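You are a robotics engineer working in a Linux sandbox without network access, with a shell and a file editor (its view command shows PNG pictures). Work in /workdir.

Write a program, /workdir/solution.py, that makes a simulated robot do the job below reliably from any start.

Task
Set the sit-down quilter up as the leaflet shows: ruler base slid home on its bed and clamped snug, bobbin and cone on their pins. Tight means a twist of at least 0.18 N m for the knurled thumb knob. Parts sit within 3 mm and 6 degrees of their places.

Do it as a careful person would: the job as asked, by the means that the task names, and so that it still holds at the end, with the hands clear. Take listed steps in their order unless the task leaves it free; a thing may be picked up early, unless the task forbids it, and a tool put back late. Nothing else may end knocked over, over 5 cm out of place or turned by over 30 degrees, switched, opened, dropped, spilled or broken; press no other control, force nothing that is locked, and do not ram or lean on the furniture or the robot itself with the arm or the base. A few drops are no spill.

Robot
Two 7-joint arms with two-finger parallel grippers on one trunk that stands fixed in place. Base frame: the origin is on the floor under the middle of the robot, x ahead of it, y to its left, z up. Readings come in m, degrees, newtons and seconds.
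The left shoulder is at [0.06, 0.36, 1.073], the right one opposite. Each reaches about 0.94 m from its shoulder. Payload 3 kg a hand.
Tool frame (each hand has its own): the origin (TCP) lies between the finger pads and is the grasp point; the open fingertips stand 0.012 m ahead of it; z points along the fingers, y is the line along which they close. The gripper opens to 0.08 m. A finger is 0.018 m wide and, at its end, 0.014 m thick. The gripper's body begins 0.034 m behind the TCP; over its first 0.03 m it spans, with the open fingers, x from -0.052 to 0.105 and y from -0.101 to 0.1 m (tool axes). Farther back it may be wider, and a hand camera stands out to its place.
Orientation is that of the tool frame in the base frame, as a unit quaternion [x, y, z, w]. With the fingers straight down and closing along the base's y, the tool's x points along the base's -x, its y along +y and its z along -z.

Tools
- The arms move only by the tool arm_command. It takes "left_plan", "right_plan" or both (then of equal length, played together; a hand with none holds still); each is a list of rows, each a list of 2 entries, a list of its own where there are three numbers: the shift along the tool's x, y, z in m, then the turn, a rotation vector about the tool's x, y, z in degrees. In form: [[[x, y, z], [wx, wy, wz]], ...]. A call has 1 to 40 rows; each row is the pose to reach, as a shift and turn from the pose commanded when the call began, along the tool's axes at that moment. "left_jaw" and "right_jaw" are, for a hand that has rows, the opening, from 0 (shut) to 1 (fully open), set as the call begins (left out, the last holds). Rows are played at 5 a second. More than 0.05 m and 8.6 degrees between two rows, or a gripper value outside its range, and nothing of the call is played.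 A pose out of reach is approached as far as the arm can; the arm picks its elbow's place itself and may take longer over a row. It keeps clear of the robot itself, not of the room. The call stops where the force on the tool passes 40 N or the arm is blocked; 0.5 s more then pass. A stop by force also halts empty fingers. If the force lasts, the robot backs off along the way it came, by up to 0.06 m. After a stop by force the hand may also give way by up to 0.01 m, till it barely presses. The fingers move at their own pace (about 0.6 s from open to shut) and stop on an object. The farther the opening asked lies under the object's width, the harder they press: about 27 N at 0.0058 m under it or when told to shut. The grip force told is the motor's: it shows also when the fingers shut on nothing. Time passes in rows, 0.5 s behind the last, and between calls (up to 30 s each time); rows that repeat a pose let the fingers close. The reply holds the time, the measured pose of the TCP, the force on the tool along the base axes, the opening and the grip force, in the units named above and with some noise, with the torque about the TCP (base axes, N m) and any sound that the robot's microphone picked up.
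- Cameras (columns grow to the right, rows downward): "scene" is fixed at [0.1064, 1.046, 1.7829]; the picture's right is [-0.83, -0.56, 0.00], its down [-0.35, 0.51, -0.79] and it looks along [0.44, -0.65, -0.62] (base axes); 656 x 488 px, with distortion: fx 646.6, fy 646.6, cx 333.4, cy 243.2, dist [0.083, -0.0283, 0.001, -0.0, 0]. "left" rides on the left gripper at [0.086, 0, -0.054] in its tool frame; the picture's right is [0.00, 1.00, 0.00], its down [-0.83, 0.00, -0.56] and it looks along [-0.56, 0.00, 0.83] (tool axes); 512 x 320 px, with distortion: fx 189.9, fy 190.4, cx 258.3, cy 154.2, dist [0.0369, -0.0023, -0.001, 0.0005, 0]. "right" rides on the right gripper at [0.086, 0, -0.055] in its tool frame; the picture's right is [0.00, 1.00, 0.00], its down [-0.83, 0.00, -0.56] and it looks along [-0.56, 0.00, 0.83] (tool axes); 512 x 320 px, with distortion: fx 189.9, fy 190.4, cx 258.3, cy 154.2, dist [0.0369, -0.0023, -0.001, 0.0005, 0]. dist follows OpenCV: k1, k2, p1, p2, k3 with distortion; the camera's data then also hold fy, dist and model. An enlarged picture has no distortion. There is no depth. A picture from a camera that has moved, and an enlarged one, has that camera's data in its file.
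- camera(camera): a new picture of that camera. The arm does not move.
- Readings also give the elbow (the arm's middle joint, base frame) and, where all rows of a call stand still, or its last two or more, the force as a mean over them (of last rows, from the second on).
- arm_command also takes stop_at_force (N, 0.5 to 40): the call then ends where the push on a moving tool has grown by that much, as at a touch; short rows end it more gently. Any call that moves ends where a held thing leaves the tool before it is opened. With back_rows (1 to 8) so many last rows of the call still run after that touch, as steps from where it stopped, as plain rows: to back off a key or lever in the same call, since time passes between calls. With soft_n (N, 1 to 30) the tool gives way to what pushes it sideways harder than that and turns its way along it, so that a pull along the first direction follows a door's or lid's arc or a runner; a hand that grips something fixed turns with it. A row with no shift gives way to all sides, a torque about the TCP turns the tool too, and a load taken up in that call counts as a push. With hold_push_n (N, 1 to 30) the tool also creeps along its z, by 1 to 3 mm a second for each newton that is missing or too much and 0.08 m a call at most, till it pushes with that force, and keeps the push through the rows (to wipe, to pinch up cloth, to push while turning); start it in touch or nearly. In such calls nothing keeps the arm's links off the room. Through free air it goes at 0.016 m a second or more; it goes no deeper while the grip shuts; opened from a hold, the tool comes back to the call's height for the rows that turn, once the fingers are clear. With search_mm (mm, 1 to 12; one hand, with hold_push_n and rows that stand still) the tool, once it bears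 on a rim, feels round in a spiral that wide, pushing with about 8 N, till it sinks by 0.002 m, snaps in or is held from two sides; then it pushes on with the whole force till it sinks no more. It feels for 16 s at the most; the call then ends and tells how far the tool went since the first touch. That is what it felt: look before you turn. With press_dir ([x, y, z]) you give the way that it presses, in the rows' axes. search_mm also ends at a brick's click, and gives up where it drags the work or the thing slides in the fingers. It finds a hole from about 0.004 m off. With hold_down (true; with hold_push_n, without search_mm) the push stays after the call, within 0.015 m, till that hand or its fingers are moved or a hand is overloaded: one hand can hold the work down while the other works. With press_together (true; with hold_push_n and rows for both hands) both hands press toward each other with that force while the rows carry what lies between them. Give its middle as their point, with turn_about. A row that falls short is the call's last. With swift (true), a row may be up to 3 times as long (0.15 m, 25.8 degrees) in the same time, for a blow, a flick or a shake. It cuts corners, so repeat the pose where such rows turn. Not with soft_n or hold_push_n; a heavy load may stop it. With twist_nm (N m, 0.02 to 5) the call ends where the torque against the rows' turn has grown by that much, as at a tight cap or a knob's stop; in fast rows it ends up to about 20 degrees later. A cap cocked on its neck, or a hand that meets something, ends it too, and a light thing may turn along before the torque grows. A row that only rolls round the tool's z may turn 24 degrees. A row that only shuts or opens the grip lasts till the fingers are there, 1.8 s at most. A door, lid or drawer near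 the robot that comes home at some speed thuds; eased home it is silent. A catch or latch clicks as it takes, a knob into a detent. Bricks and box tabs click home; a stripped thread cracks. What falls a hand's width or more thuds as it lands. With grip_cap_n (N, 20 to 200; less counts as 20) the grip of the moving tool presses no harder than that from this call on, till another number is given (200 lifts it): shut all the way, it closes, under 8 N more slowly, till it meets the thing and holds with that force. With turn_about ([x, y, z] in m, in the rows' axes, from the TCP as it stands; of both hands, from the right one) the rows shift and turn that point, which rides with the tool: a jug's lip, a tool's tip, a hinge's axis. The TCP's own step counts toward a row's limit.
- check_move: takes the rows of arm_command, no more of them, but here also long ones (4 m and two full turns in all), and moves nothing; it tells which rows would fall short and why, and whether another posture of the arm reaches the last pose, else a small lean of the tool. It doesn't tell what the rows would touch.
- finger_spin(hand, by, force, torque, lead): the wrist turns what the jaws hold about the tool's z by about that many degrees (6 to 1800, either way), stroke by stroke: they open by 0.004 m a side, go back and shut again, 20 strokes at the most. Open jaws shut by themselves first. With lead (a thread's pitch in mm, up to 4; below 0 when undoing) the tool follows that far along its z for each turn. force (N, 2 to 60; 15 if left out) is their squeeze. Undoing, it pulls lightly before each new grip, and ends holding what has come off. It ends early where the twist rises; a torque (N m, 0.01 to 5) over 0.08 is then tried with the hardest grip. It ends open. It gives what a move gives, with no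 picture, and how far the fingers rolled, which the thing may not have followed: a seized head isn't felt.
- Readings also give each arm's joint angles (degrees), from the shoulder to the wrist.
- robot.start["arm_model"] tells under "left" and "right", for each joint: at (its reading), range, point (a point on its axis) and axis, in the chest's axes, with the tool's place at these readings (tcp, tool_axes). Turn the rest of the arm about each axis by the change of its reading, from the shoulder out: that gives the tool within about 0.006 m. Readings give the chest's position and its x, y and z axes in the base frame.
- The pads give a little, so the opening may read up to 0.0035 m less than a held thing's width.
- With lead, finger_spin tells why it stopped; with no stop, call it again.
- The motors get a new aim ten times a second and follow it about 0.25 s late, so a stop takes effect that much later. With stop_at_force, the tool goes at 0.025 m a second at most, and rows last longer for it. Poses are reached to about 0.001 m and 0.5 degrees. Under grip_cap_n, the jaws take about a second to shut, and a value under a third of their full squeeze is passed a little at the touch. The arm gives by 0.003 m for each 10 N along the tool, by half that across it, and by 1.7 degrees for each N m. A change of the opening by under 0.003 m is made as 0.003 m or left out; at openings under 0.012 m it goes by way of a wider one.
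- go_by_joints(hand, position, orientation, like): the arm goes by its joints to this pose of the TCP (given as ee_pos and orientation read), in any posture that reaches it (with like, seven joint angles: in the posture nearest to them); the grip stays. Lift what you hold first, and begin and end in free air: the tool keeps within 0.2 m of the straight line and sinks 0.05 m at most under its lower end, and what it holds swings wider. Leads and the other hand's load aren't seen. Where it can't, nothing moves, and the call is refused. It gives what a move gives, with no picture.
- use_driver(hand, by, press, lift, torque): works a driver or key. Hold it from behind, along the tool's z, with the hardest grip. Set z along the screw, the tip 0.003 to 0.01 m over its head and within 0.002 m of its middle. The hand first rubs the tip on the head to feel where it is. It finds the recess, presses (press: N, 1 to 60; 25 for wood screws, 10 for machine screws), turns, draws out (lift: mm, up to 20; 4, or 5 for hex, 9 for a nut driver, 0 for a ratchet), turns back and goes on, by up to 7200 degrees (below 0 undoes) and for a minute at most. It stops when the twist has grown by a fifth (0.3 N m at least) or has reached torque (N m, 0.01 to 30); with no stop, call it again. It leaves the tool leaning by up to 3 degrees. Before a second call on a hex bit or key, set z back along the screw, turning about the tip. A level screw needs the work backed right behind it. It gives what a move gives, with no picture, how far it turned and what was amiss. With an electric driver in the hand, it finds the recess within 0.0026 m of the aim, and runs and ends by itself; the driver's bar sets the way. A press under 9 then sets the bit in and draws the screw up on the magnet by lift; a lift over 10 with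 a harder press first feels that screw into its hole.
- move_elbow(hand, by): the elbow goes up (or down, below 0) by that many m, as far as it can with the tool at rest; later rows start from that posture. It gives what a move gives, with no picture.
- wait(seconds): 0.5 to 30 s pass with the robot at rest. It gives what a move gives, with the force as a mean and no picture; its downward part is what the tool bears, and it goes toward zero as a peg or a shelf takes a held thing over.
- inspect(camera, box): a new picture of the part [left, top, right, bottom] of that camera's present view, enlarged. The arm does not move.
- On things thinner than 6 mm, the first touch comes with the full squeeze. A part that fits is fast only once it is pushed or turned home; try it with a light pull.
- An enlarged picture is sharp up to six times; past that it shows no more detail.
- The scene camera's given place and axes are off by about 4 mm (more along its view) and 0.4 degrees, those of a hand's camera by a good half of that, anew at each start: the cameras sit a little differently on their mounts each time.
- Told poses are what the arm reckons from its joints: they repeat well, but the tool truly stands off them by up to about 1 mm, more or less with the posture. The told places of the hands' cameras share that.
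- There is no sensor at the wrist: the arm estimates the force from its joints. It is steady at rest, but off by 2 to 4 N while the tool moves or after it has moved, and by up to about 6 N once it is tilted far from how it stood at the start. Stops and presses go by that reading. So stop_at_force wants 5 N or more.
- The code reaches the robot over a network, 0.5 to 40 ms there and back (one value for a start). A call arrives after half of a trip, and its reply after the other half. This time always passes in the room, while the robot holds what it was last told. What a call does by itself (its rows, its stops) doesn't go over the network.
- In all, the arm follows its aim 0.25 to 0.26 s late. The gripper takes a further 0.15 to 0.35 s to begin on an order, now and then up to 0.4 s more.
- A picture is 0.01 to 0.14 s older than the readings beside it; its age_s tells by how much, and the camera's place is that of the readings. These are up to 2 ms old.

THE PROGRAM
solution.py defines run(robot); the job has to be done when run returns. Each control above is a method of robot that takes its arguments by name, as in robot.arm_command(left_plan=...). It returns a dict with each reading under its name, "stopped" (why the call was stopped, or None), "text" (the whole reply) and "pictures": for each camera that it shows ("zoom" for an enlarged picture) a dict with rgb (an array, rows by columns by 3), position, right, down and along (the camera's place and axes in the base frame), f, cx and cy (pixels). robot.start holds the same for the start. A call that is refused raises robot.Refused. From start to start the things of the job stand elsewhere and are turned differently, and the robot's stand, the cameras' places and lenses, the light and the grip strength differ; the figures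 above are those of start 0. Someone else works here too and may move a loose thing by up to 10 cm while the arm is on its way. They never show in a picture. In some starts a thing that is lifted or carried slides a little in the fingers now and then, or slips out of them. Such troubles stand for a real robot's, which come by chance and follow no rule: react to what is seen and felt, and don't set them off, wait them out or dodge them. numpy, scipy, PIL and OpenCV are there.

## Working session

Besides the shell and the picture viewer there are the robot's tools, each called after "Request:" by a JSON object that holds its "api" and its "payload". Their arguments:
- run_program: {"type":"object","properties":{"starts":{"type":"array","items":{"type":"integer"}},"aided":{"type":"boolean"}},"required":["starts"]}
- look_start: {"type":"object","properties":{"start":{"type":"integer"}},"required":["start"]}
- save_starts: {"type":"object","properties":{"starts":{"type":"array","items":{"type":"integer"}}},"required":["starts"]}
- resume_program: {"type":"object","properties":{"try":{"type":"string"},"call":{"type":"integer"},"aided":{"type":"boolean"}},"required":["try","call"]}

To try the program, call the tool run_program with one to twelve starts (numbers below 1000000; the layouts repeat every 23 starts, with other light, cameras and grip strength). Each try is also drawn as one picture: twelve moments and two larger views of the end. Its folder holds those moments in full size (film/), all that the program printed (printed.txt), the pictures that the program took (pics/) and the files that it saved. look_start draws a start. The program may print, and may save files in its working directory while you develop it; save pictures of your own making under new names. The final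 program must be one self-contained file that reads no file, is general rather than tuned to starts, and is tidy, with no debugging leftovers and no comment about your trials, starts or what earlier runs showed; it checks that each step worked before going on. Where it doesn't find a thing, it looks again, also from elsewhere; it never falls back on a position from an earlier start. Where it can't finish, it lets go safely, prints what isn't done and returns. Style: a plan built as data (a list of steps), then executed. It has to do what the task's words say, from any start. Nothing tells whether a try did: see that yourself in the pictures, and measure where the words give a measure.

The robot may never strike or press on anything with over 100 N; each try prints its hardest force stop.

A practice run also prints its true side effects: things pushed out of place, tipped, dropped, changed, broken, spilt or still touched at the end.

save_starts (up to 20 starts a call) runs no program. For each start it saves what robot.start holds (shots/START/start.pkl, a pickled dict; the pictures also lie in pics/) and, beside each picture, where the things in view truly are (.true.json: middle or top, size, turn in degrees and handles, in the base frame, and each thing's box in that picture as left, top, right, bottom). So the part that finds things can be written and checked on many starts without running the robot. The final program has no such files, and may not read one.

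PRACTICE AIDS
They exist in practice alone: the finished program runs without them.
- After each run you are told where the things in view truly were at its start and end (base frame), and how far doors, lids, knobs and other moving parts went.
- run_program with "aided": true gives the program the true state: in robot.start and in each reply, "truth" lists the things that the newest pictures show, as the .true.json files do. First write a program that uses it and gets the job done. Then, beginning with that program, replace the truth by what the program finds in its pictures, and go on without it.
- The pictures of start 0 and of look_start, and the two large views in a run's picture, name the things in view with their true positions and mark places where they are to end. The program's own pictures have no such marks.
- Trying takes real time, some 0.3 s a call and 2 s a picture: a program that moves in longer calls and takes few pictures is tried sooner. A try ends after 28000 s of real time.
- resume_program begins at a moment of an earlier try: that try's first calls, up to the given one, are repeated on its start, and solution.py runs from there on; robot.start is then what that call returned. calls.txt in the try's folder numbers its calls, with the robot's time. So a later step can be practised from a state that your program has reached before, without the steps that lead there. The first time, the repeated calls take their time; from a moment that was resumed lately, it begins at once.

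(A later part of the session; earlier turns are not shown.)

Request:
{"api": "run_program", "payload": {"starts": [23,24,26,28,30,31,32,33], "aided": true}}

```text
start 23: the program ran to its end; ended at 2124 s after 2000 calls; force stops 0; side effects: none; picture: runs/054_start23/film.png
truly, at the start (base frame, m): slotted ruler base middle [0.759, 0.491, 0.783], turned 82.0 degrees; clamp jaw middle [0.649, 0.255, 0.761], turned -62.0 degrees; thrust washer middle [0.68, 0.195, 0.758], turned -62.0 degrees; brass bobbin middle [0.618, 0.018, 0.745], turned -83.0 degrees; quilting thread cone middle [0.682, -0.239, 0.79], turned 164.0 degrees; knurled thumb knob middle [0.704, 0.149, 0.772], turned -62.0 degrees
truly, at the end (base frame, m): slotted ruler base middle [0.843, 0.149, 0.842], turned -90.0 degrees; clamp jaw middle [0.783, 0.121, 0.836], turned -90.0 degrees; thrust washer middle [0.673, 0.191, 0.758], turned -47.0 degrees; brass bobbin middle [0.618, 0.018, 0.745], turned -83.0 degrees; quilting thread cone middle [0.682, -0.239, 0.79], turned 164.0 degrees; knurled thumb knob middle [0.599, 0.112, 0.754], turned -125.0 degrees; small ribbed board middle [0.674, 0.206, 0.75], turned -63.0 degrees; black plug middle [0.658, -0.458, 0.747], turned 90.0 degrees
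cpu 513 RuntimeError: call budget spent

start 24: the program ran to its end; ended at 1580 s after 799 calls; force stops 0; side effects: none; picture: runs/054_start24/film.png
truly, at the start (base frame, m): slotted ruler base middle [0.756, 0.345, 0.783], turned 94.0 degrees; clamp jaw middle [0.662, 0.142, 0.761], turned -112.0 degrees; thrust washer middle [0.636, 0.08, 0.758], turned -112.0 degrees; brass bobbin middle [0.552, -0.088, 0.745], turned 14.0 degrees; quilting thread cone middle [0.646, -0.347, 0.79], turned 140.0 degrees; knurled thumb knob middle [0.616, 0.032, 0.772], turned -112.0 degrees; small ribbed board middle [0.641, 0.091, 0.75], turned -112.0 degrees
truly, at the end (base frame, m): slotted ruler base middle [0.792, 0.05, 0.842], turned -91.0 degrees; clamp jaw middle [0.734, 0.022, 0.836], turned -91.0 degrees; thrust washer middle [0.726, 0.02, 0.811], turned 89.0 degrees; brass bobbin middle [0.625, -0.161, 0.779], turned 14.0 degrees; quilting thread cone middle [0.631, -0.244, 0.812], turned 140.0 degrees; knurled thumb knob middle [0.699, 0.021, 0.812], turned 89.0 degrees; black plug middle [0.608, -0.558, 0.747], turned 90.0 degrees; black plug middle [0.608, -0.642, 0.747], turned 90.0 degrees
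cpu 270 The quilter is set up.

start 26: the program ran to its end; ended at 726 s after 509 calls; force stops 0; side effects: none; picture: runs/054_start26/film.png
truly, at the start (base frame, m): slotted ruler base middle [0.764, 0.395, 0.783], turned 86.0 degrees; clamp jaw middle [0.606, 0.16, 0.761], turned -72.0 degrees; thrust washer middle [0.626, 0.096, 0.758], turned -72.0 degrees; quilting thread cone middle [0.616, -0.08, 0.79], turned -76.0 degrees; knurled thumb knob middle [0.642, 0.046, 0.772], turned -72.0 degrees; small ribbed board middle [0.623, 0.107, 0.75], turned -72.0 degrees
truly, at the end (base frame, m): slotted ruler base middle [0.793, 0.049, 0.842], turned -90.0 degrees; clamp jaw middle [0.663, 0.156, 0.754], turned 15.0 degrees; thrust washer middle [0.633, 0.103, 0.757], turned -56.0 degrees; quilting thread cone middle [0.62, -0.381, 0.79], turned -76.0 degrees; knurled thumb knob middle [0.614, 0.008, 0.755], turned -65.0 degrees; black plug middle [0.608, -0.558, 0.747], turned 90.0 degrees; black plug middle [0.608, -0.642, 0.747], turned 90.0 degrees
cpu 359 Stopped: no hand can bring the clamp jaw to its place. Not done: put the clamp jaw on its rods; put the washer on the stud; put the knob on the stud; tighten the knob; set the clamp jaw straight; see

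start 28: the program ran to its end; ended at 768 s after 690 calls; force stops 0; side effects: rb jaw on the floor; picture: runs/054_start28/film.png
truly, at the start (base frame, m): slotted ruler base middle [0.701, 0.585, 0.783], turned 121.0 degrees; clamp jaw middle [0.624, 0.322, 0.761], turned -108.0 degrees; thrust washer middle [0.604, 0.258, 0.758], turned -108.0 degrees; brass bobbin middle [0.592, 0.121, 0.745], turned -121.0 degrees; quilting thread cone middle [0.837, -0.152, 0.79], turned 61.0 degrees; knurled thumb knob middle [0.588, 0.208, 0.772], turned -108.0 degrees
truly, at the end (base frame, m): slotted ruler base middle [0.793, 0.248, 0.842], turned -90.0 degrees; clamp jaw middle [0.352, 0.242, 0.005], turned -142.0 degrees; thrust washer middle [0.604, 0.258, 0.758], turned -108.0 degrees; brass bobbin middle [0.592, 0.121, 0.745], turned -121.0 degrees; quilting thread cone middle [0.837, -0.152, 0.79], turned 61.0 degrees; knurled thumb knob middle [0.59, 0.203, 0.762], turned -161.0 degrees; yellow plug middle [0.606, -0.508, 0.747], turned 90.0 degrees; black plug middle [0.608, -0.442, 0.747], turned 90.0 degrees
cpu 145 Stopped: the clamp jaw is not to be seen. Not done: put the clamp jaw on its rods; put the washer on the stud; put the knob on the stud; tighten the knob; set the clamp jaw straight; see that the rule

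start 30: the program ran to its end; ended at 1364 s after 759 calls; force stops 0; side effects: none; picture: runs/054_start30/film.png
truly, at the start (base frame, m): slotted ruler base middle [0.719, 0.347, 0.783], turned 87.0 degrees; clamp jaw middle [0.58, 0.118, 0.761], turned -90.0 degrees; thrust washer middle [0.58, 0.051, 0.758], turned -90.0 degrees; brass bobbin middle [0.701, 0.048, 0.745], turned 52.0 degrees; quilting thread cone middle [0.594, -0.092, 0.79], turned -127.0 degrees; knurled thumb knob middle [0.58, -0.001, 0.772], turned -90.0 degrees
truly, at the end (base frame, m): slotted ruler base middle [0.792, 0.049, 0.842], turned -90.0 degrees; clamp jaw middle [0.734, 0.019, 0.836], turned -90.0 degrees; thrust washer middle [0.727, 0.019, 0.811], turned -90.0 degrees; brass bobbin middle [0.625, -0.16, 0.779], turned 98.0 degrees; quilting thread cone middle [0.63, -0.245, 0.812], turned -128.0 degrees; knurled thumb knob middle [0.7, 0.019, 0.812], turned -90.0 degrees; black plug middle [0.608, -0.558, 0.747], turned 90.0 degrees; black plug middle [0.608, -0.642, 0.747], turned 90.0 degrees
cpu 158 The quilter is set up.

start 31: the program ran to its end; ended at 751 s after 860 calls; force stops 0; side effects: rb knob is still touched; picture: runs/054_start31/film.png
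truly, at the start (base frame, m): slotted ruler base middle [0.84, 0.322, 0.783], turned 98.0 degrees; clamp jaw middle [0.736, 0.057, 0.761], turned -113.0 degrees; thrust washer middle [0.71, -0.005, 0.758], turned -113.0 degrees; brass bobbin middle [0.787, -0.15, 0.745], turned -37.0 degrees; quilting thread cone middle [0.787, -0.46, 0.79], turned -38.0 degrees; knurled thumb knob middle [0.689, -0.053, 0.772], turned -113.0 degrees
truly, at the end (base frame, m): slotted ruler base middle [0.84, 0.322, 0.783], turned 98.0 degrees; clamp jaw middle [0.731, 0.038, 0.761], turned -113.0 degrees; thrust washer middle [0.705, -0.024, 0.758], turned -113.0 degrees; brass bobbin middle [0.787, -0.15, 0.745], turned -37.0 degrees; quilting thread cone middle [0.787, -0.46, 0.79], turned -38.0 degrees; knurled thumb knob middle [0.685, -0.058, 0.773], turned -120.0 degrees; small ribbed board middle [0.71, -0.013, 0.75], turned -113.0 degrees
cpu 54 Stopped: the right arm finds no clear way. Not done: clear the way; put the ruler base on the bed; slide the ruler base home; put the clamp jaw on its rods; put the washer on the stud; put the knob on

start 32: the program ran to its end; ended at 1327 s after 737 calls; force stops 0; side effects: none; picture: runs/054_start32/film.png
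truly, at the start (base frame, m): slotted ruler base middle [0.671, 0.244, 0.783], turned 89.0 degrees; clamp jaw middle [0.592, 0.061, 0.761], turned -90.0 degrees; thrust washer middle [0.592, -0.006, 0.758], turned -90.0 degrees; brass bobbin middle [0.683, -0.105, 0.745], turned 2.0 degrees; quilting thread cone middle [0.618, -0.141, 0.79], turned 21.0 degrees; knurled thumb knob middle [0.592, -0.058, 0.772], turned -90.0 degrees
truly, at the end (base frame, m): slotted ruler base middle [0.792, -0.051, 0.842], turned -90.0 degrees; clamp jaw middle [0.734, -0.08, 0.836], turned -90.0 degrees; thrust washer middle [0.726, -0.081, 0.811], turned 90.0 degrees; brass bobbin middle [0.625, -0.26, 0.779], turned 9.0 degrees; quilting thread cone middle [0.631, -0.345, 0.812], turned 22.0 degrees; knurled thumb knob middle [0.7, -0.081, 0.812], turned -90.0 degrees; black plug middle [0.608, -0.658, 0.747], turned 90.0 degrees
cpu 81 The quilter is set up.

start 33: the program ran to its end; ended at 548 s after 537 calls; force stops 0; side effects: rb knob on the floor; picture: runs/054_start33/film.png
truly, at the start (base frame, m): slotted ruler base middle [0.675, 0.417, 0.783], turned 116.0 degrees; clamp jaw middle [0.668, 0.215, 0.761], turned -88.0 degrees; thrust washer middle [0.67, 0.148, 0.758], turned -88.0 degrees; brass bobbin middle [0.859, -0.22, 0.745], turned -133.0 degrees; quilting thread cone middle [0.688, -0.04, 0.79], turned 42.0 degrees; knurled thumb knob middle [0.672, 0.096, 0.772], turned -88.0 degrees
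truly, at the end (base frame, m): slotted ruler base middle [0.675, 0.417, 0.783], turned 116.0 degrees; clamp jaw middle [0.668, 0.215, 0.761], turned -88.0 degrees; thrust washer middle [0.671, 0.148, 0.758], turned -88.0 degrees; brass bobbin middle [0.859, -0.22, 0.745], turned -133.0 degrees; quilting thread cone middle [0.679, -0.334, 0.79], turned 38.0 degrees; knurled thumb knob middle [0.586, 0.209, 0.014], turned 88.0 degrees; black plug middle [0.608, -0.508, 0.747], turned 90.0 degrees; black plug middle [0.608, -0.592, 0.747], turned 90.0 degrees; yellow plug middle [0.606, -0.658, 0.747], turned 90.0 degrees
cpu 144 Stopped: the knob is not to be seen. Not done: clear the way; put the ruler base on the bed; slide the ruler base home; put the clamp jaw on its rods; put the washer on the stud; put the knob on the s
```

```bash
cd /workdir/runs; for s in 23 24 26 28 30 31 32 33; do echo "== $s"; grep -E "^STEP|FORCED|TROUBLE|^drag|^park|Stopped|quilter is" 054_start$s/trace.txt | cut -c1-130 | sed 's/^STEP/ ./' | uniq -c | head -42 | awk '{ $1=($1>1?"x"$1:""); print}' | tr '\n' ';' ; echo; done
```

```text
== 23
 . find the machine and its parts; . clear the way; park knob [-0.22 -0.1 0. ] 1.53; . put the ruler base on the bed; . slide the ruler base home; . put the clamp jaw on its rods; FORCED DROP clamp jaw [0.653 0.193 0.862] over 0.101; TROUBLE the left arm was stopped on its way (forced drop); . put the washer on the stud; park washer [-0.2 -0.53 0. ] 2.67; TROUBLE the washer could not be gripped; park washer [-0.2 -0.53 0. ] 2.54; TROUBLE the washer could not be gripped; park washer [-0.2 -0.53 0. ] 3.9; TROUBLE the washer could not be gripped; park washer [-0.2 -0.53 0. ] 2.54; TROUBLE the washer could not be gripped; park washer [-0.2 -0.53 0. ] 2.54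;
== 24
 . find the machine and its parts; . clear the way; park knob [-0.16 -0.08 0.01] 2.05; park knob [-0.2 -0.53 0. ] 3.27; park knob [-0.22 0.02 0. ] 1.59; FORCED DROP knob [0.583 0.085 0.789] over 0.025; TROUBLE the left arm was stopped on its way (forced drop); drag knob left 1.0 [-0.01 0.04 0. ] [[0.21, -0.98, 0.0], [0.63, 0.13, -0.77]]; park clamp jaw [-0.02 -0.49 -0. ] 2.84; park clamp jaw [-0.06 -0.53 0. ] 2.43; park clamp jaw [-0.2 -0.53 0. ] 2.2; FORCED DROP clamp jaw [0.646 0.097 0.841] over 0.096; TROUBLE the right arm was stopped on its way (forced drop); park clamp jaw [-0.02 -0.49 -0. ] 3.5; park clamp jaw [-0.2 -0.53 0. ] 2.54; park clamp jaw [-0.06 -0.53 0. ] 2.92; . put the ruler base on the bed; . slide the ruler base home; . put the clamp jaw on its rods; drag clamp jaw right 0.95 [0.02 0.03 0. ] [[1.0, -0.03, 0.0], [0.01, 0.42, -0.91]]; drag clamp jaw right 1.0 [0.04 0.01 0. ] [[0.53, -0.85, 0.0], [0.55, 0.34, -0.77]]; park clamp jaw [-0.16 -0.55 0. ] 2.55; park clamp jaw [-0.02 -0.49 0. ] 3.9; park clamp jaw [-0.06 -0.53 0. ] 2.6; . put the washer on the stud; . put the knob on the stud; . tighten the knob; . set the clamp jaw straight; . see that the ruler base is still home; . put the bobbin on its pin; . put the cone on its pin; . take the hands clear; The quilter is set up.;
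== 26
 . find the machine and its parts; . clear the way; park cone [-0.16 -0.49 0. ] 1.06; FORCED DROP cone [ 0.616 -0.08 0.844] over 0.056; TROUBLE the right arm was stopped on its way (forced drop); park cone [-0.16 -0.49 0. ] 1.06; park knob [-0.22 -0.16 0. ] 1.51; FORCED DROP knob [ 0.593 -0.009 0.791] over 0.027; TROUBLE the left arm was stopped on its way (forced drop); drag bobbin left 0.24 [0. 0.08 0. ] [[-0.98, -0.17, -0.12], [0.21, -0.82, -0.53]]; drag bobbin left 0.38 [0. 0.08 0. ] [[-0.98, -0.17, -0.12], [0.21, -0.82, -0.53]]; drag bobbin left 0.26 [0. 0.12 0. ] [[-0.98, -0.17, -0.12], [0.21, -0.82, -0.53]]; drag bobbin left 0.41 [0. 0.08 0. ] [[-0.98, -0.17, -0.12], [0.21, -0.82, -0.53]];x3 drag bobbin left 0.45 [0. 0.08 0. ] [[-0.98, -0.17, -0.12], [0.21, -0.82, -0.53]]; . put the ruler base on the bed; FORCED DROP ruler base [0.539 0.388 0.753] over 0.006; TROUBLE the left hand did not get through (forced drop); FORCED DROP ruler base [0.767 0.398 0.761] over 0.014; TROUBLE the left arm was stopped on its way (forced drop); . slide the ruler base home; . put the clamp jaw on its rods; FORCED DROP clamp jaw [0.617 0.121 0.823] over 0.045; TROUBLE the left arm was stopped on its way (forced drop);x5 TROUBLE no hand can bring the clamp jaw to its place; Stopped: no hand can bring the clamp jaw to its place. Not done: put the clamp jaw on its rods; put the washer on the stud; put th;
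== 28
 . find the machine and its parts; . clear the way; park knob [-0.19 -0.1 0.01] 1.7; FORCED DROP knob [0.589 0.207 0.808] over 0.053; TROUBLE the left arm was stopped on its way (forced drop); park clamp jaw [-0.16 0.01 0.02] 2.51; park clamp jaw [-0.16 -0.49 0. ] 2.08; park clamp jaw [-0.1 -0.49 0. ] 2.22; FORCED DROP clamp jaw [ 0.621 -0.047 0.841] over 0.096; TROUBLE the left arm was stopped on its way (forced drop); park clamp jaw [-0.25 -0.34 -0. ] 2.22; park clamp jaw [-0.2 -0.49 0. ] 2.29; park clamp jaw [-0.14 -0.49 0. ] 3.03; TROUBLE the left hand did not get through (out of reach); . put the ruler base on the bed; . slide the ruler base home; . put the clamp jaw on its rods;x6 TROUBLE the clamp jaw is not to be seen; Stopped: the clamp jaw is not to be seen. Not done: put the clamp jaw on its rods; put the washer on the stud; put the knob on the;
== 30
 . find the machine and its parts; . clear the way; park cone [-0.18 -0.49 0. ] 1.05; park knob [-0.2 -0.11 0.01] 1.98; park bobbin [-0.08 -0.47 0. ] 3.17; park bobbin [-0.02 -0.47 0. ] 3.15; park bobbin [-0.02 -0.53 0. ] 3.15; . put the ruler base on the bed; FORCED DROP ruler base [0.7 0.358 0.88 ] over 0.058; TROUBLE the left arm was stopped on its way (forced drop); . slide the ruler base home; TROUBLE the ruler base is not home; . put the clamp jaw on its rods; . put the washer on the stud; . put the knob on the stud; FORCED DROP knob [0.664 0.018 0.813] over 0.059; TROUBLE the knob has left the fingers; park knob [-0.14 0.16 0. ] 2.26; park knob [-0.17 0.2 0. ] 2.25; park knob [-0.11 0.2 0. ] 2.5; . tighten the knob; . set the clamp jaw straight; . see that the ruler base is still home; . put the bobbin on its pin; . put the cone on its pin; . take the hands clear; The quilter is set up.;
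== 31
 . find the machine and its parts; . clear the way; park knob [-0.19 -0.11 0.01] 2.12; park knob [-0.2 -0.49 0. ] 3.14; park knob [-0.22 -0.18 0. ] 1.7; FORCED DROP knob [ 0.686 -0.063 0.786] over 0.025; TROUBLE the right arm was stopped on its way (forced drop); TROUBLE the right hand did not get through (out of reach); TROUBLE the right arm finds no clear way; TROUBLE the right hand did not get through (out of reach); TROUBLE the right arm finds no clear way; TROUBLE the right hand did not get through (out of reach); TROUBLE the right arm finds no clear way; TROUBLE the right hand did not get through (out of reach); TROUBLE the right arm finds no clear way; TROUBLE the right hand did not get through (out of reach); TROUBLE the right arm finds no clear way; TROUBLE the right hand did not get through (out of reach); TROUBLE the right arm finds no clear way; Stopped: the right arm finds no clear way. Not done: clear the way; put the ruler base on the bed; slide the ruler base home; put;
== 32
 . find the machine and its parts; . clear the way; park cone [-0.16 -0.49 -0. ] 1.1; FORCED DROP cone [ 0.617 -0.14 0.804] over 0.016; TROUBLE the right hand did not get through (forced drop); park cone [-0.16 -0.49 -0. ] 1.1; park knob [-0.19 -0.07 0.01] 1.83; park bobbin [-0.14 -0.16 0. ] 0.66; FORCED DROP bobbin [ 0.661 -0.128 0.76 ] over 0.015; TROUBLE the right arm was stopped on its way (forced drop); park bobbin [-0.14 -0.16 0. ] 0.63; . put the ruler base on the bed; FORCED DROP ruler base [0.61 0.263 0.76 ] over 0.014; TROUBLE the left arm was stopped on its way (forced drop); FORCED DROP ruler base [0.539 0.287 0.753] over 0.006; TROUBLE the left hand did not get through (forced drop); . slide the ruler base home; . put the clamp jaw on its rods; . put the washer on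 the stud; . put the knob on the stud; . tighten the knob; . set the clamp jaw straight; . see that the ruler base is still home; . put the bobbin on its pin; . put the cone on its pin; . take the hands clear; The quilter is set up.;
== 33
 . find the machine and its parts; . clear the way; park cone [-0.1 -0.49 0. ] 0.97; park knob [-0.22 -0.14 0. ] 1.55; FORCED DROP knob [0.672 0.096 0.784] over 0.024; TROUBLE the left hand did not get through (forced drop); TROUBLE the left hand did not get through (out of reach); TROUBLE the knob is not to be seen; park knob [-0.22 -0.14 0. ] 1.48;x4 TROUBLE the knob is not to be seen; Stopped: the knob is not to be seen. Not done: clear the way; put the ruler base on the bed; slide the ruler base home; put the cl;
```

```bash
cd /workdir/runs; for s in 31 33; do echo "=== $s"; grep -A28 -m1 "FORCED DROP knob" 054_start$s/trace.txt | cut -c1-230; done
```

```text
=== 31
FORCED DROP knob [ 0.686 -0.063  0.786] over 0.025
[36] arm r5 t58 [0.6855,-0.0627,0.8039] F[3.74,1.05,3.32] M[-0.29,0.64,0.24] g0.0265/0.1 q[-20,66,37,107,-53,-23,-193] {'right_jaw': 0.331} 
[37] arm r10 t61 [0.6855,-0.0627,0.804] F[3.65,1.34,3.38] M[-0.3,0.65,0.21] g0.0139/44.1 q[-20,66,37,107,-53,-23,-193] {'right_jaw': 0.0} 
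TROUBLE the right arm was stopped on its way (forced drop)
[38] go_ r0 t61 [0.6855,-0.0627,0.804] F[3.8,1.2,3.4] M[-0.3,0.66,0.24] g0.0139/44.3 q[-20,66,37,107,-53,-23,-193]  
[39] go_ r0 t62 [0.6858,-0.0583,0.8049] F[3.1,1.0,8.7] M[-0.39,0.68,0.36] g0.0137/43.6 q[-26,75,44,101,-70,-21,-187]  
[40] go_ r0 t63 [0.6876,-0.0543,0.8049] F[2.7,0.2,8.2] M[-0.2,0.59,0.41] g0.0137/44.5 q[-31,85,50,99,-73,-21,-194]  
[41] go_ r0 t64 [0.6877,-0.0543,0.8049] F[3.2,0.1,7.9] M[-0.19,0.56,0.42] g0.0137/43.8 q[-31,85,50,99,-73,-21,-195]  
[42] go_ r0 t65 [0.6875,-0.0544,0.8049] F[4.1,0.8,6.1] M[-0.09,0.42,0.35] g0.0137/44.0 q[-29,83,47,98,-75,-24,-189]  
[43] arm r3 t66 [0.6881,-0.054,0.804] F[3.6,2.57,24.86] M[-0.18,0.62,0.49] g0.0139/43.5 q[-28,80,46,99,-72,-22,-190]  
TROUBLE the right hand did not get through (out of reach)
plan cone right 0.48 6 [[0.0, -0.0, -1.0], [-0.0, -0.0, -1.0]]
TROUBLE the right arm finds no clear way
[44] go_ r0 t72 [0.6876,-0.0545,0.8048] F[3.2,0.2,4.4] M[-0.14,0.48,0.48] g0.0139/43.6 q[-29,82,47,98,-75,-24,-190]  
[45] go_ r0 t73 [0.6878,-0.0544,0.8049] F[4.4,0.7,3.5] M[-0.06,0.38,0.53] g0.0139/43.6 q[-31,84,49,99,-73,-22,-194]  
[46] go_ r0 t73 [0.6877,-0.0543,0.8048] F[4.6,-0.8,5.2] M[-0.16,0.43,0.57] g0.0139/43.8 q[-30,84,49,99,-73,-22,-194]  
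[47] go_ r0 t74 [0.6876,-0.0542,0.8048] F[4.4,-0.7,5.1] M[-0.15,0.43,0.56] g0.0139/44.0 q[-30,84,49,99,-73,-22,-194]  
[48] go_ r0 t75 [0.6857,-0.0576,0.8049] F[4.1,2.3,3.0] M[-0.35,0.49,0.38] g0.0139/44.0 q[-28,76,45,101,-70,-20,-188]  
[49] go_ r0 t76 [0.6859,-0.058,0.8048] F[4.0,2.3,6.5] M[-0.36,0.48,0.34] g0.0139/43.4 q[-26,75,43,102,-69,-21,-188]  
[50] go_ r0 t77 [0.685,-0.063,0.8042] F[5.2,-0.8,6.1] M[-0.23,0.56,0.36] g0.0139/44.1 q[-19,65,36,106,-54,-24,-191]  
[51] go_ r0 t78 [0.6855,-0.0627,0.8042] F[3.4,0.6,7.4] M[-0.21,0.67,0.33] g0.0139/43.8 q[-20,66,36,106,-55,-23,-190]  
[52] go_ r0 t78 [0.6855,-0.0628,0.8039] F[3.8,0.6,7.3] M[-0.2,0.65,0.33] g0.0139/44.4 q[-20,66,36,106,-54,-23,-191]  
[53] go_ r0 t79 [0.6856,-0.0627,0.8039] F[4.0,0.7,7.2] M[-0.2,0.64,0.32] g0.0139/44.0 q[-20,66,36,106,-54,-23,-191]  
[54] go_ r0 t80 [0.6867,-0.0583,0.804] F[3.3,-0.2,6.1] M[-0.26,0.61,0.41] g0.0139/44.0 q[-28,76,45,102,-68,-20,-190]  
[55] go_ r0 t81 [0.6876,-0.0544,0.8044] F[3.1,0.6,8.6] M[-0.34,0.4,0.43] g0.0139/43.4 q[-32,86,50,99,-74,-21,-195]  
[56] go_ r0 t82 [0.6875,-0.0544,0.8044] F[4.2,1.9,8.1] M[-0.38,0.43,0.45] g0.0139/43.8 q[-29,83,47,98,-76,-24,-189]  
[57] arm r3 t83 [0.688,-0.0536,0.8035] F[4.19,3.98,26.24] M[-0.4,0.49,0.55] g0.0139/43.9 q[-28,80,46,99,-73,-22,-189]  
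TROUBLE the right hand did not get through (out of reach)
plan cone right 0.48 6 [[0.0, -0.0, -1.0], [-0.0, -0.0, -1.0]]
=== 33
FORCED DROP knob [0.672 0.096 0.784] over 0.024
[71] arm l5 t92 [0.6703,0.0955,0.8022] F[-0.12,2.42,0.17] M[0.12,0.07,-0.68] g0.0265/0.0 q[-14,58,49,116,-142,79,-44] {'left_jaw': 0.331} 
[72] arm l10 t94 [0.6703,0.0956,0.8022] F[-0.09,2.54,0.32] M[0.11,0.05,-0.69] g0.0145/26.9 q[-14,58,49,116,-142,79,-44] {'left_jaw': 0.0} 
TROUBLE the left hand did not get through (forced drop)
[73] arm l3 t96 [0.6709,0.0951,0.8014] F[-1.97,3.98,16.16] M[0.16,0.09,-0.67] g0.0145/27.2 q[-15,59,49,116,-143,80,-44]  
TROUBLE the left hand did not get through (out of reach)
plan cone right 0.47 6 [[0.0, -0.0, -1.0], [0.0, -0.0, -1.0]]
[74] go_ l0 t99 [0.6524,0.1592,0.8508] F[-1.1,1.4,0.0] M[0.03,0.01,-0.46] g0.0145/27.0 q[-30,59,67,116,-111,84,-10]  
[75] go_ l0 t100 [0.5962,0.1821,0.9288] F[0.1,0.8,-0.7] M[-0.06,-0.03,-0.25] g0.0145/26.6 q[-45,56,82,117,-76,85,23]  
[76] go_ l0 t102 [0.5207,0.1761,1.0475] F[0.9,1.6,-1.1] M[-0.05,0.08,-0.01] g0.0145/26.7 q[-61,53,99,117,-42,88,55]  
[77] go_ l0 t103 [0.581,0.1763,1.0278] F[-0.4,2.5,-0.8] M[-0.24,0.01,0.06] g0.0145/26.7 q[-51,60,93,106,-50,92,54]  
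[78] arm l3 t105 [0.5812,0.1765,1.0269] F[-0.42,2.0,-0.28] M[-0.2,-0.03,0.07] g0.08/0.1 q[-51,60,93,106,-50,92,54] {'left_jaw': 1.0} 
       ['heard: thud, thud, thud']
    match knob [0.672 0.096 0.769] 0.74 0.13
    match knob [0.672 0.096 0.769] 0.748 0.12
    match knob [0.672 0.096 0.769] 0.74 0.14
    match knob [0.672 0.096 0.769] 0.748 0.15
    match knob [ 0.792 -0.116  0.766] 0.74 0.0
    match knob [ 0.792 -0.116  0.766] 0.758 0.0
    match knob [ 0.792 -0.116  0.766] 0.74 0.0
    match knob [ 0.792 -0.116  0.766] 0.758 0.14
    match knob [ 0.752 -0.116  0.766] 0.74 0.0
    match knob [ 0.752 -0.116  0.766] 0.758 0.0
    match knob [ 0.752 -0.116  0.766] 0.74 0.0
    match knob [ 0.752 -0.116  0.766] 0.758 0.2
    match knob [0.792 0.06  0.766] 0.74 0.0
    match knob [0.792 0.06  0.766] 0.758 0.0
    match knob [0.792 0.06  0.766] 0.74 0.0
    match knob [0.792 0.06  0.766] 0.758 0.0
```

```bash
cd /workdir/runs; grep -B45 -A12 -m1 "out of reach" 054_start28/trace.txt | grep -v "^plan" | cut -c1-200
```

```text
park clamp jaw [-0.2  -0.49  0.  ] 2.29
park clamp jaw [-0.14 -0.49  0.  ] 3.03
[92] go_ r0 t164 [0.5625,-0.3458,1.1125] F[0.6,-2.1,-0.9] M[0.27,0.21,0.02] g0.0799/0.0 q[23,-8,-20,120,-3,71,5]  
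[93] go_ r0 t166 [0.4505,-0.5195,1.1401] F[-0.5,-0.9,-0.2] M[0.1,0.19,-0.06] g0.0799/0.0 q[8,-28,-26,133,-12,72,-11]  
[94] arm r3 t168 [0.4495,-0.5198,1.1401] F[-0.46,-0.91,-0.31] M[0.12,0.26,-0.05] g0.0799/0.1 q[8,-28,-26,133,-13,72,-11] {'right_jaw': 1.0} 
[95] arm l6 t170 [0.4498,0.5193,1.1395] F[-2.06,-0.25,-0.9] M[-0.04,-0.17,0.03] g0.0629/0.1 q[10,-28,-28,134,-14,72,-11] {'left_jaw': 0.787} 
[96] go_ l0 t172 [0.5524,0.3164,0.9704] F[0.0,-1.4,0.7] M[0.03,-0.14,-0.07] g0.0629/0.0 q[43,7,-37,125,-2,63,-36]  
[97] go_ l0 t174 [0.5448,0.129,0.8401] F[-0.5,-1.2,0.2] M[0.01,-0.2,0.0] g0.0629/0.0 q[80,40,-49,117,7,53,-59]  
[98] go_ l0 t176 [0.4715,-0.0797,0.7989] F[-1.7,-1.1,0.6] M[0.06,-0.03,0.07] g0.0629/0.0 q[118,78,-64,109,23,44,-88]  
[99] arm l3 t178 [0.4719,-0.0808,0.7987] F[-1.83,-1.1,0.67] M[0.2,-0.04,0.03] g0.0629/0.2 q[118,78,-64,109,23,44,-88] {'left_jaw': 0.787} 
  close clamp jaw 0.45 0.68 [-0.0022  0.0006 -0.    ]
[101] arm l4 t179 [0.4934,-0.061,0.775] F[-1.75,-1.48,0.51] M[0.17,-0.29,0.09] g0.0629/0.1 q[115,80,-62,109,24,39,-88]  
  close clamp jaw 0.38 0.7 [-0.0001 -0.0004  0.0002]
[103] arm l6 t181 [0.5117,-0.0449,0.755] F[-1.01,-1.94,0.92] M[0.15,-0.16,0.2] g0.0629/0.1 q[112,81,-60,110,26,33,-91] {'stop_at_force': 12} 
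[104] arm l3 t182 [0.5119,-0.0448,0.7563] F[-1.34,-1.99,0.83] M[0.04,-0.18,0.2] g0.0629/0.1 q[112,81,-60,110,25,33,-91]  
[105] arm l3 t184 [0.5118,-0.0448,0.7554] F[-1.86,-1.17,-0.31] M[0.15,-0.19,0.1] g0.0629/0.0 q[112,81,-60,110,25,33,-91]  
[106] arm l6 t186 [0.5118,-0.0451,0.7556] F[-1.9,-0.96,0.21] M[0.09,-0.03,0.04] g0.0517/43.9 q[112,81,-60,110,25,32,-91] {'left_jaw': 0.0} 
[107] arm l5 t187 [0.5112,-0.0451,0.771] F[-0.9,-2.43,0.63] M[0.01,0.03,0.17] g0.0517/44.5 q[113,80,-61,112,25,33,-92]  
  hold clamp jaw 0.20 [ 0. -0.  0.] [ 0.  0. -0.] 0.38 [ 3.   0.1 -1.5] [-0.1  4.8  0.1]
[109] go_ l0 t188 [0.5119,-0.0445,0.8262] F[-0.9,-3.5,-0.4] M[0.24,-0.19,0.28] g0.0517/44.6 q[117,77,-67,115,27,35,-97]  
[110] go_ l0 t190 [0.515,-0.044,0.8257] F[-1.8,-2.4,-0.8] M[0.12,-0.18,0.23] g0.0517/44.1 q[115,73,-65,118,45,30,-121]  
[111] go_ l0 t191 [0.5197,-0.043,0.8257] F[-0.2,-0.1,-1.6] M[-0.01,0.0,0.03] g0.0517/44.2 q[106,59,-59,119,46,25,-137]  
[112] go_ l0 t192 [0.5232,-0.0421,0.8264] F[-1.5,-1.4,-1.7] M[0.08,-0.19,0.19] g0.0517/43.9 q[100,53,-56,117,53,31,-156]  
[113] go_ l0 t193 [0.5269,-0.0411,0.8262] F[-0.7,-0.3,-1.2] M[-0.04,-0.16,0.12] g0.0517/43.8 q[93,49,-53,113,52,41,-168]  
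[114] go_ l0 t194 [0.5313,-0.0401,0.8256] F[-1.1,-0.7,-0.5] M[0.03,-0.21,0.03] g0.0517/44.4 q[85,48,-50,106,49,54,-176]  
[115] go_ l0 t195 [0.5346,-0.039,0.826] F[-0.9,-0.5,-1.6] M[-0.18,-0.23,0.06] g0.0517/43.8 q[76,51,-46,96,44,69,-181]  
[116] go_ l0 t196 [0.5388,-0.0379,0.8259] F[-0.2,-0.8,-0.6] M[-0.15,-0.2,0.02] g0.0517/44.3 q[70,58,-46,81,41,87,-186]  
[117] go_ l0 t197 [0.5427,-0.0372,0.8265] F[-3.1,-0.8,0.5] M[-0.14,-0.45,-0.14] g0.0517/43.9 q[61,66,-41,62,36,103,-188]  
[118] go_ l0 t198 [0.5428,-0.0369,0.817] F[-2.0,-0.9,0.0] M[-0.06,-0.42,-0.21] g0.0517/44.2 q[61,67,-41,62,36,102,-188]  
[119] arm l3 t199 [0.5426,-0.0371,0.8171] F[-2.2,-0.9,-0.18] M[-0.05,-0.42,-0.22] g0.0517/43.8 q[61,67,-41,62,36,102,-188]  
  hold clamp jaw 0.39 [0. 0. 0.] [-0.  0.  0.] 0.38 [ 0.2 -0.  -0.2] [ 0.   1.1 -0. ]
[121] arm l3 t200 [0.5417,-0.0361,0.8085] F[-2.36,-0.76,-0.32] M[-0.1,-0.38,-0.1] g0.0517/44.2 q[56,72,-38,52,35,110,-186]  
[122] arm l7 t202 [0.5412,-0.0362,0.8011] F[-0.85,-0.45,0.24] M[-0.08,-0.3,-0.05] g0.0517/43.7 q[56,72,-38,52,35,109,-185] {'stop_at_force': 8} 
[123] arm l6 t204 [0.5412,-0.0362,0.8011] F[-1.67,-1.19,0.2] M[-0.1,-0.31,-0.18] g0.0639/0.0 q[56,72,-38,51,36,110,-186] {'left_jaw': 0.796} 
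       ['heard: thud']
[124] arm l6 t206 [0.5591,-0.0463,0.8241] F[-2.3,-2.3,0.1] M[0.06,-0.36,-0.19] g0.0639/0.0 q[44,82,-29,22,31,121,-177]  
       ['left hand out of reach, approached as far as the arm can: row 4 (row 4: the arm is stretched; short by 0.009 m and 0.0 degrees)']
TROUBLE the left hand did not get through (out of reach)
STEP put the ruler base on the bed
SAVED step2 at call 124
[125] arm l6 t213 [0.5595,-0.0458,0.8239] F[-0.09,-1.5,-0.31] M[-0.01,-0.3,-0.12] g0.0377/0.0 q[44,81,-29,25,31,120,-177] {'left_jaw': 0.475} 
[126] go_ l0 t214 [0.5348,-0.0554,0.997] F[0.3,-1.4,1.0] M[-0.09,-0.21,-0.15] g0.0377/0.0 q[48,60,-23,37,22,128,-175]  
[127] go_ l0 t216 [0.4712,-0.0318,1.1546] F[0.0,-0.3,-0.5] M[-0.07,-0.15,-0.07] g0.0377/0.1 q[53,39,-22,50,15,135,-175]  
```

```bash
cd /workdir/runs; grep -A60 -m1 "STEP put the washer" 054_start23/trace.txt | grep -v "go_ " | cut -c1-200 | head -50; cat ../dev/pic.py; ls 054_start23/pics | head -3
```

```text
STEP put the washer on the stud
SAVED step5 at call 306
plan washer left 0.95 6 [[0.45, 0.12, -0.88], [0.88, 0.12, -0.45]]
[307] arm l6 t457 [0.731,0.1218,0.8391] F[1.45,-0.09,-0.65] M[0.49,0.31,-0.55] g0.0333/0.0 q[6,42,18,109,-150,47,-27] {'left_jaw': 0.41} 
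[317] arm l3 t474 [0.7152,0.1187,0.8132] F[-0.71,0.07,2.02] M[0.3,0.51,-0.35] g0.0333/0.2 q[82,88,-63,90,151,-1,100] {'left_jaw': 0.41} 
[318] arm l5 t475 [0.7025,0.1648,0.8329] F[1.61,-0.47,-1.57] M[0.3,0.15,-0.33] g0.0333/0.0 q[87,88,-66,102,155,8,98]  
[320] arm l5 t477 [0.715,0.1188,0.8133] F[0.11,-1.26,0.44] M[0.23,0.46,-0.16] g0.0333/0.1 q[82,88,-63,90,152,-1,100]  
[321] arm l5 t478 [0.7014,0.069,0.8072] F[0.8,0.63,-1.05] M[0.29,0.34,-0.2] g0.0333/0.0 q[81,86,-58,83,149,-9,100]  
[323] arm l5 t480 [0.7152,0.119,0.813] F[1.77,-0.78,-0.5] M[0.35,0.32,-0.27] g0.0333/0.1 q[82,88,-63,90,151,-1,100]  
  sight 2 0.85 [0.7 0.8 0.1] [-0.   -0.    0.04]
[329] arm l3 t491 [0.6485,0.1855,0.8337] F[3.42,1.17,-1.4] M[0.25,0.49,0.05] g0.0333/0.1 q[58,37,-36,127,22,2,24] {'left_jaw': 0.41} 
  close washer 0.32 0.57 [-0.0022 -0.0026 -0.0002]
[331] arm l3 t492 [0.6485,0.1855,0.8337] F[3.41,1.17,-1.38] M[0.24,0.49,0.05] g0.0333/0.1 q[58,37,-36,127,22,2,24] {'left_jaw': 0.41} 
    match washer [0.682 0.194 0.758] 0.74 0.17
    match washer [0.682 0.194 0.758] 0.748 0.19
    match washer [0.682 0.194 0.758] 0.756 0.23
    match washer [0.682 0.194 0.758] 0.74 0.38
    match washer [0.682 0.194 0.758] 0.748 0.52
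    match washer [0.682 0.194 0.758] 0.756 0.42
    match washer [0.702 0.197 0.748] 0.74 0.14
    match washer [0.702 0.197 0.748] 0.748 0.12
    match washer [0.702 0.197 0.748] 0.756 0.19
    match washer [0.702 0.197 0.748] 0.74 0.36
    match washer [0.702 0.197 0.748] 0.748 0.49
    match washer [0.702 0.197 0.748] 0.756 0.31
    match washer [0.674 0.193 0.748] 0.74 0.17
    match washer [0.674 0.193 0.748] 0.748 0.2
    match washer [0.674 0.193 0.748] 0.756 0.19
    match washer [0.674 0.193 0.748] 0.74 0.41
    match washer [0.674 0.193 0.748] 0.748 0.67
    match washer [0.674 0.193 0.748] 0.756 0.35
plan washer left 0.86 6 [[-0.17, 0.05, -0.98], [0.98, -0.01, -0.17]]
plan washer left 0.76 6 [[-0.17, 0.3, -0.94], [0.94, 0.17, -0.3]]
plan washer left 0.92 6 [[-0.3, 0.17, -0.94], [0.94, 0.17, -0.3]]
plan washer right 1.1 6 [[0.3, 0.17, -0.94], [0.94, 0.17, -0.3]]
plan washer left 0.83 6 [[-0.24, 0.24, -0.94], [0.94, 0.17, -0.3]]
plan washer left 0.89 6 [[-0.33, 0.09, -0.94], [0.94, 0.08, -0.33]]
plan washer right 2.03 7 [[-0.09, 0.15, -0.98], [0.98, -0.01, -0.17]]
plan washer right 1.0 6 [[-0.17, -0.04, -0.98], [0.98, -0.01, -0.17]]
plan washer right 2.67 4 [[0.69, 0.14, -0.71], [0.68, 0.18, -0.71]]
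park washer [-0.2  -0.53  0.  ] 2.67
plan washer right 1.21 6 [[-0.33, 0.09, -0.94], [0.94, 0.08, -0.33]]
plan washer right 1.4 6 [[0.05, 0.17, -0.98], [0.99, 0.04, -0.17]]
plan washer right 2.67 4 [[0.69, 0.14, -0.71], [0.68, 0.18, -0.71]]
[338] arm l3 t529 [0.4496,0.5201,1.1398] F[2.93,1.04,0.64] M[-0.02,0.49,-0.04] g0.08/0.0 q[18,-30,-34,133,-17,73,-7] {'left_jaw': 1.0} 
import sys,glob,devlib as D,cv2
d=glob.glob('/workdir/runs/'+sys.argv[1]+'*')[0]; L=D.readlog(d); want=[]
for a in sys.argv[3:]:
    if '-' in a: i,j=map(int,a.split('-')); want+=[k for k in range(i,min(j+1,len(L))) if L[k][0]=='inspect']
    else: want.append(int(a))
z=[L[i][2]['pictures']['zoom']['rgb'] for i in want]; z=[p if p.shape[1]==512 else cv2.resize(p,(512,320),interpolation=cv2.INTER_AREA) for p in z]
print(want); D.show(z,int(sys.argv[2]))
000_left.json
000_left.png
000_right.json
```

```bash
cd /workdir/runs; grep -A60 -m1 "FORCED DROP clamp" 054_start26/trace.txt | grep -v "go_ " | cut -c1-200 | head -40; ls 054_start26/pics | tail -5; ls 054_start28/pics | sed -n 15,40p | tr '\n' ' '
```

```text
FORCED DROP clamp jaw [0.617 0.121 0.823] over 0.045
[432] arm l5 t621 [0.6058,0.1218,0.8035] F[-2.55,0.86,-0.98] M[0.05,-0.21,-0.11] g0.0636/0.0 q[-16,41,42,130,-148,58,-36] {'left_jaw': 0.795} 
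[433] arm l10 t624 [0.6057,0.1217,0.8034] F[-2.03,0.75,-1.06] M[0.03,-0.14,-0.1] g0.0/20.8 q[-16,41,42,130,-148,57,-36] {'left_jaw': 0.0} 
TROUBLE the left arm was stopped on its way (forced drop)
[434] arm l6 t626 [0.6058,0.1218,0.8034] F[-1.91,0.78,-1.11] M[0.05,-0.14,-0.12] g0.0638/0.0 q[-16,41,42,130,-148,57,-36] {'left_jaw': 0.795} 
[435] arm l7 t629 [0.5709,0.1216,0.822] F[-2.54,1.15,-1.94] M[0.1,-0.38,-0.11] g0.0638/0.1 q[-17,35,45,136,-145,58,-34] {'stop_at_force': 15} 
[439] arm l3 t635 [0.5808,0.1297,1.0274] F[-0.12,-0.89,-0.23] M[0.32,0.04,-0.01] g0.0799/0.1 q[-43,41,80,105,-33,81,47] {'left_jaw': 1.0} 
    match clamp jaw [0.617 0.121 0.745] 0.74 0.1
    match clamp jaw [0.617 0.121 0.745] 0.748 0.1
    match clamp jaw [0.617 0.121 0.745] 0.74 0.06
    match clamp jaw [0.617 0.121 0.745] 0.748 0.1
    match clamp jaw [0.617 0.121 0.745] 0.74 0.13
    match clamp jaw [0.617 0.121 0.745] 0.748 0.12
    match clamp jaw [0.668 0.153 0.751] 0.74 0.23
    match clamp jaw [0.668 0.153 0.751] 0.74 0.45
    match clamp jaw [0.668 0.153 0.751] 0.74 0.32
    match clamp jaw [0.756 0.025 0.751] 0.74 0.0
    match clamp jaw [0.756 0.025 0.751] 0.758 0.0
    match clamp jaw [0.756 0.025 0.751] 0.74 0.0
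    match clamp jaw [0.756 0.025 0.751] 0.758 0.08
    match clamp jaw [0.756 0.025 0.751] 0.74 0.0
    match clamp jaw [0.756 0.025 0.751] 0.758 0.0
    match clamp jaw [ 0.719 -0.123  0.751] 0.74 0.0
    match clamp jaw [ 0.719 -0.123  0.751] 0.758 0.0
    match clamp jaw [ 0.719 -0.123  0.751] 0.74 0.0
    match clamp jaw [ 0.719 -0.123  0.751] 0.758 0.0
    match clamp jaw [ 0.719 -0.123  0.751] 0.74 0.0
    match clamp jaw [ 0.719 -0.123  0.751] 0.758 0.0
    match clamp jaw [ 0.623 -0.122  0.751] 0.74 0.05
    match clamp jaw [ 0.623 -0.122  0.751] 0.758 0.0
    match clamp jaw [ 0.623 -0.122  0.751] 0.74 0.0
    match clamp jaw [ 0.623 -0.122  0.751] 0.758 0.0
    match clamp jaw [ 0.623 -0.122  0.751] 0.74 0.0
    match clamp jaw [ 0.623 -0.122  0.751] 0.758 0.0
    match clamp jaw [0.6   0.246 0.751] 0.74 0.1
    match clamp jaw [0.6   0.246 0.751] 0.74 0.09
    match clamp jaw [0.6   0.246 0.751] 0.74 0.06
[450] arm l3 t644 [0.4502,0.5199,1.1401] F[-0.32,-0.73,0.35] M[0.27,-0.01,-0.06] g0.0799/0.0 q[-114,70,124,128,-53,102,24] {'left_jaw': 1.0} 
[453] arm r3 t648 [0.6047,-0.0446,0.907] F[1.09,0.38,-0.16] M[-0.11,0.04,0.02] g0.0799/0.1 q[28,22,2,120,-11,26,37] {'right_jaw': 1.0} 
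    match clamp jaw [0.617 0.121 0.745] 0.74 0.24
551_zoom.png
552_zoom.json
552_zoom.png
553_zoom.json
553_zoom.png
011_zoom.json 011_zoom.png 012_zoom.json 012_zoom.png 013_zoom.json 013_zoom.png 014_zoom.json 014_zoom.png 015_zoom.json 015_zoom.png 016_zoom.json 016_zoom.png 029_zoom.json 029_zoom.png 031_zoom.json 031_zoom.png 037_zoom.json 037_zoom.png 064_zoom.json 064_zoom.png 065_zoom.json 065_zoom.png 066_zoom.json 066_zoom.png 072_zoom.json 072_zoom.png 
```

```bash
cd /workdir/dev; python3 pic.py 054_start23 3 330 332 333 334 335 336; cp ../pics/a.png ../pics/a23.png;  python3 pic.py 054_start26 3 440 441 442 443 454 455 456 457 458; cp ../pics/a.png ../pics/a26.png; python3 pic.py 054_start28 3 85-120 
```

```text
[440, 441, 442, 443, 454, 455, 456, 457, 458]
[88, 89, 90, 91, 100, 102, 108, 120]Traceback (most recent call last):
  File "/workdir/dev/pic.py", line 6, in <module>
    z=[L[i][2]['pictures']['zoom']['rgb'] for i in want]; z=[p if p.shape[1]==512 else cv2.resize(p,(512,320),interpolation=cv2.INTER_AREA) for p in z]
       ~~~~~~~~~~~~~~~~~~~^^^^^^^^
KeyError: 'zoom'
```

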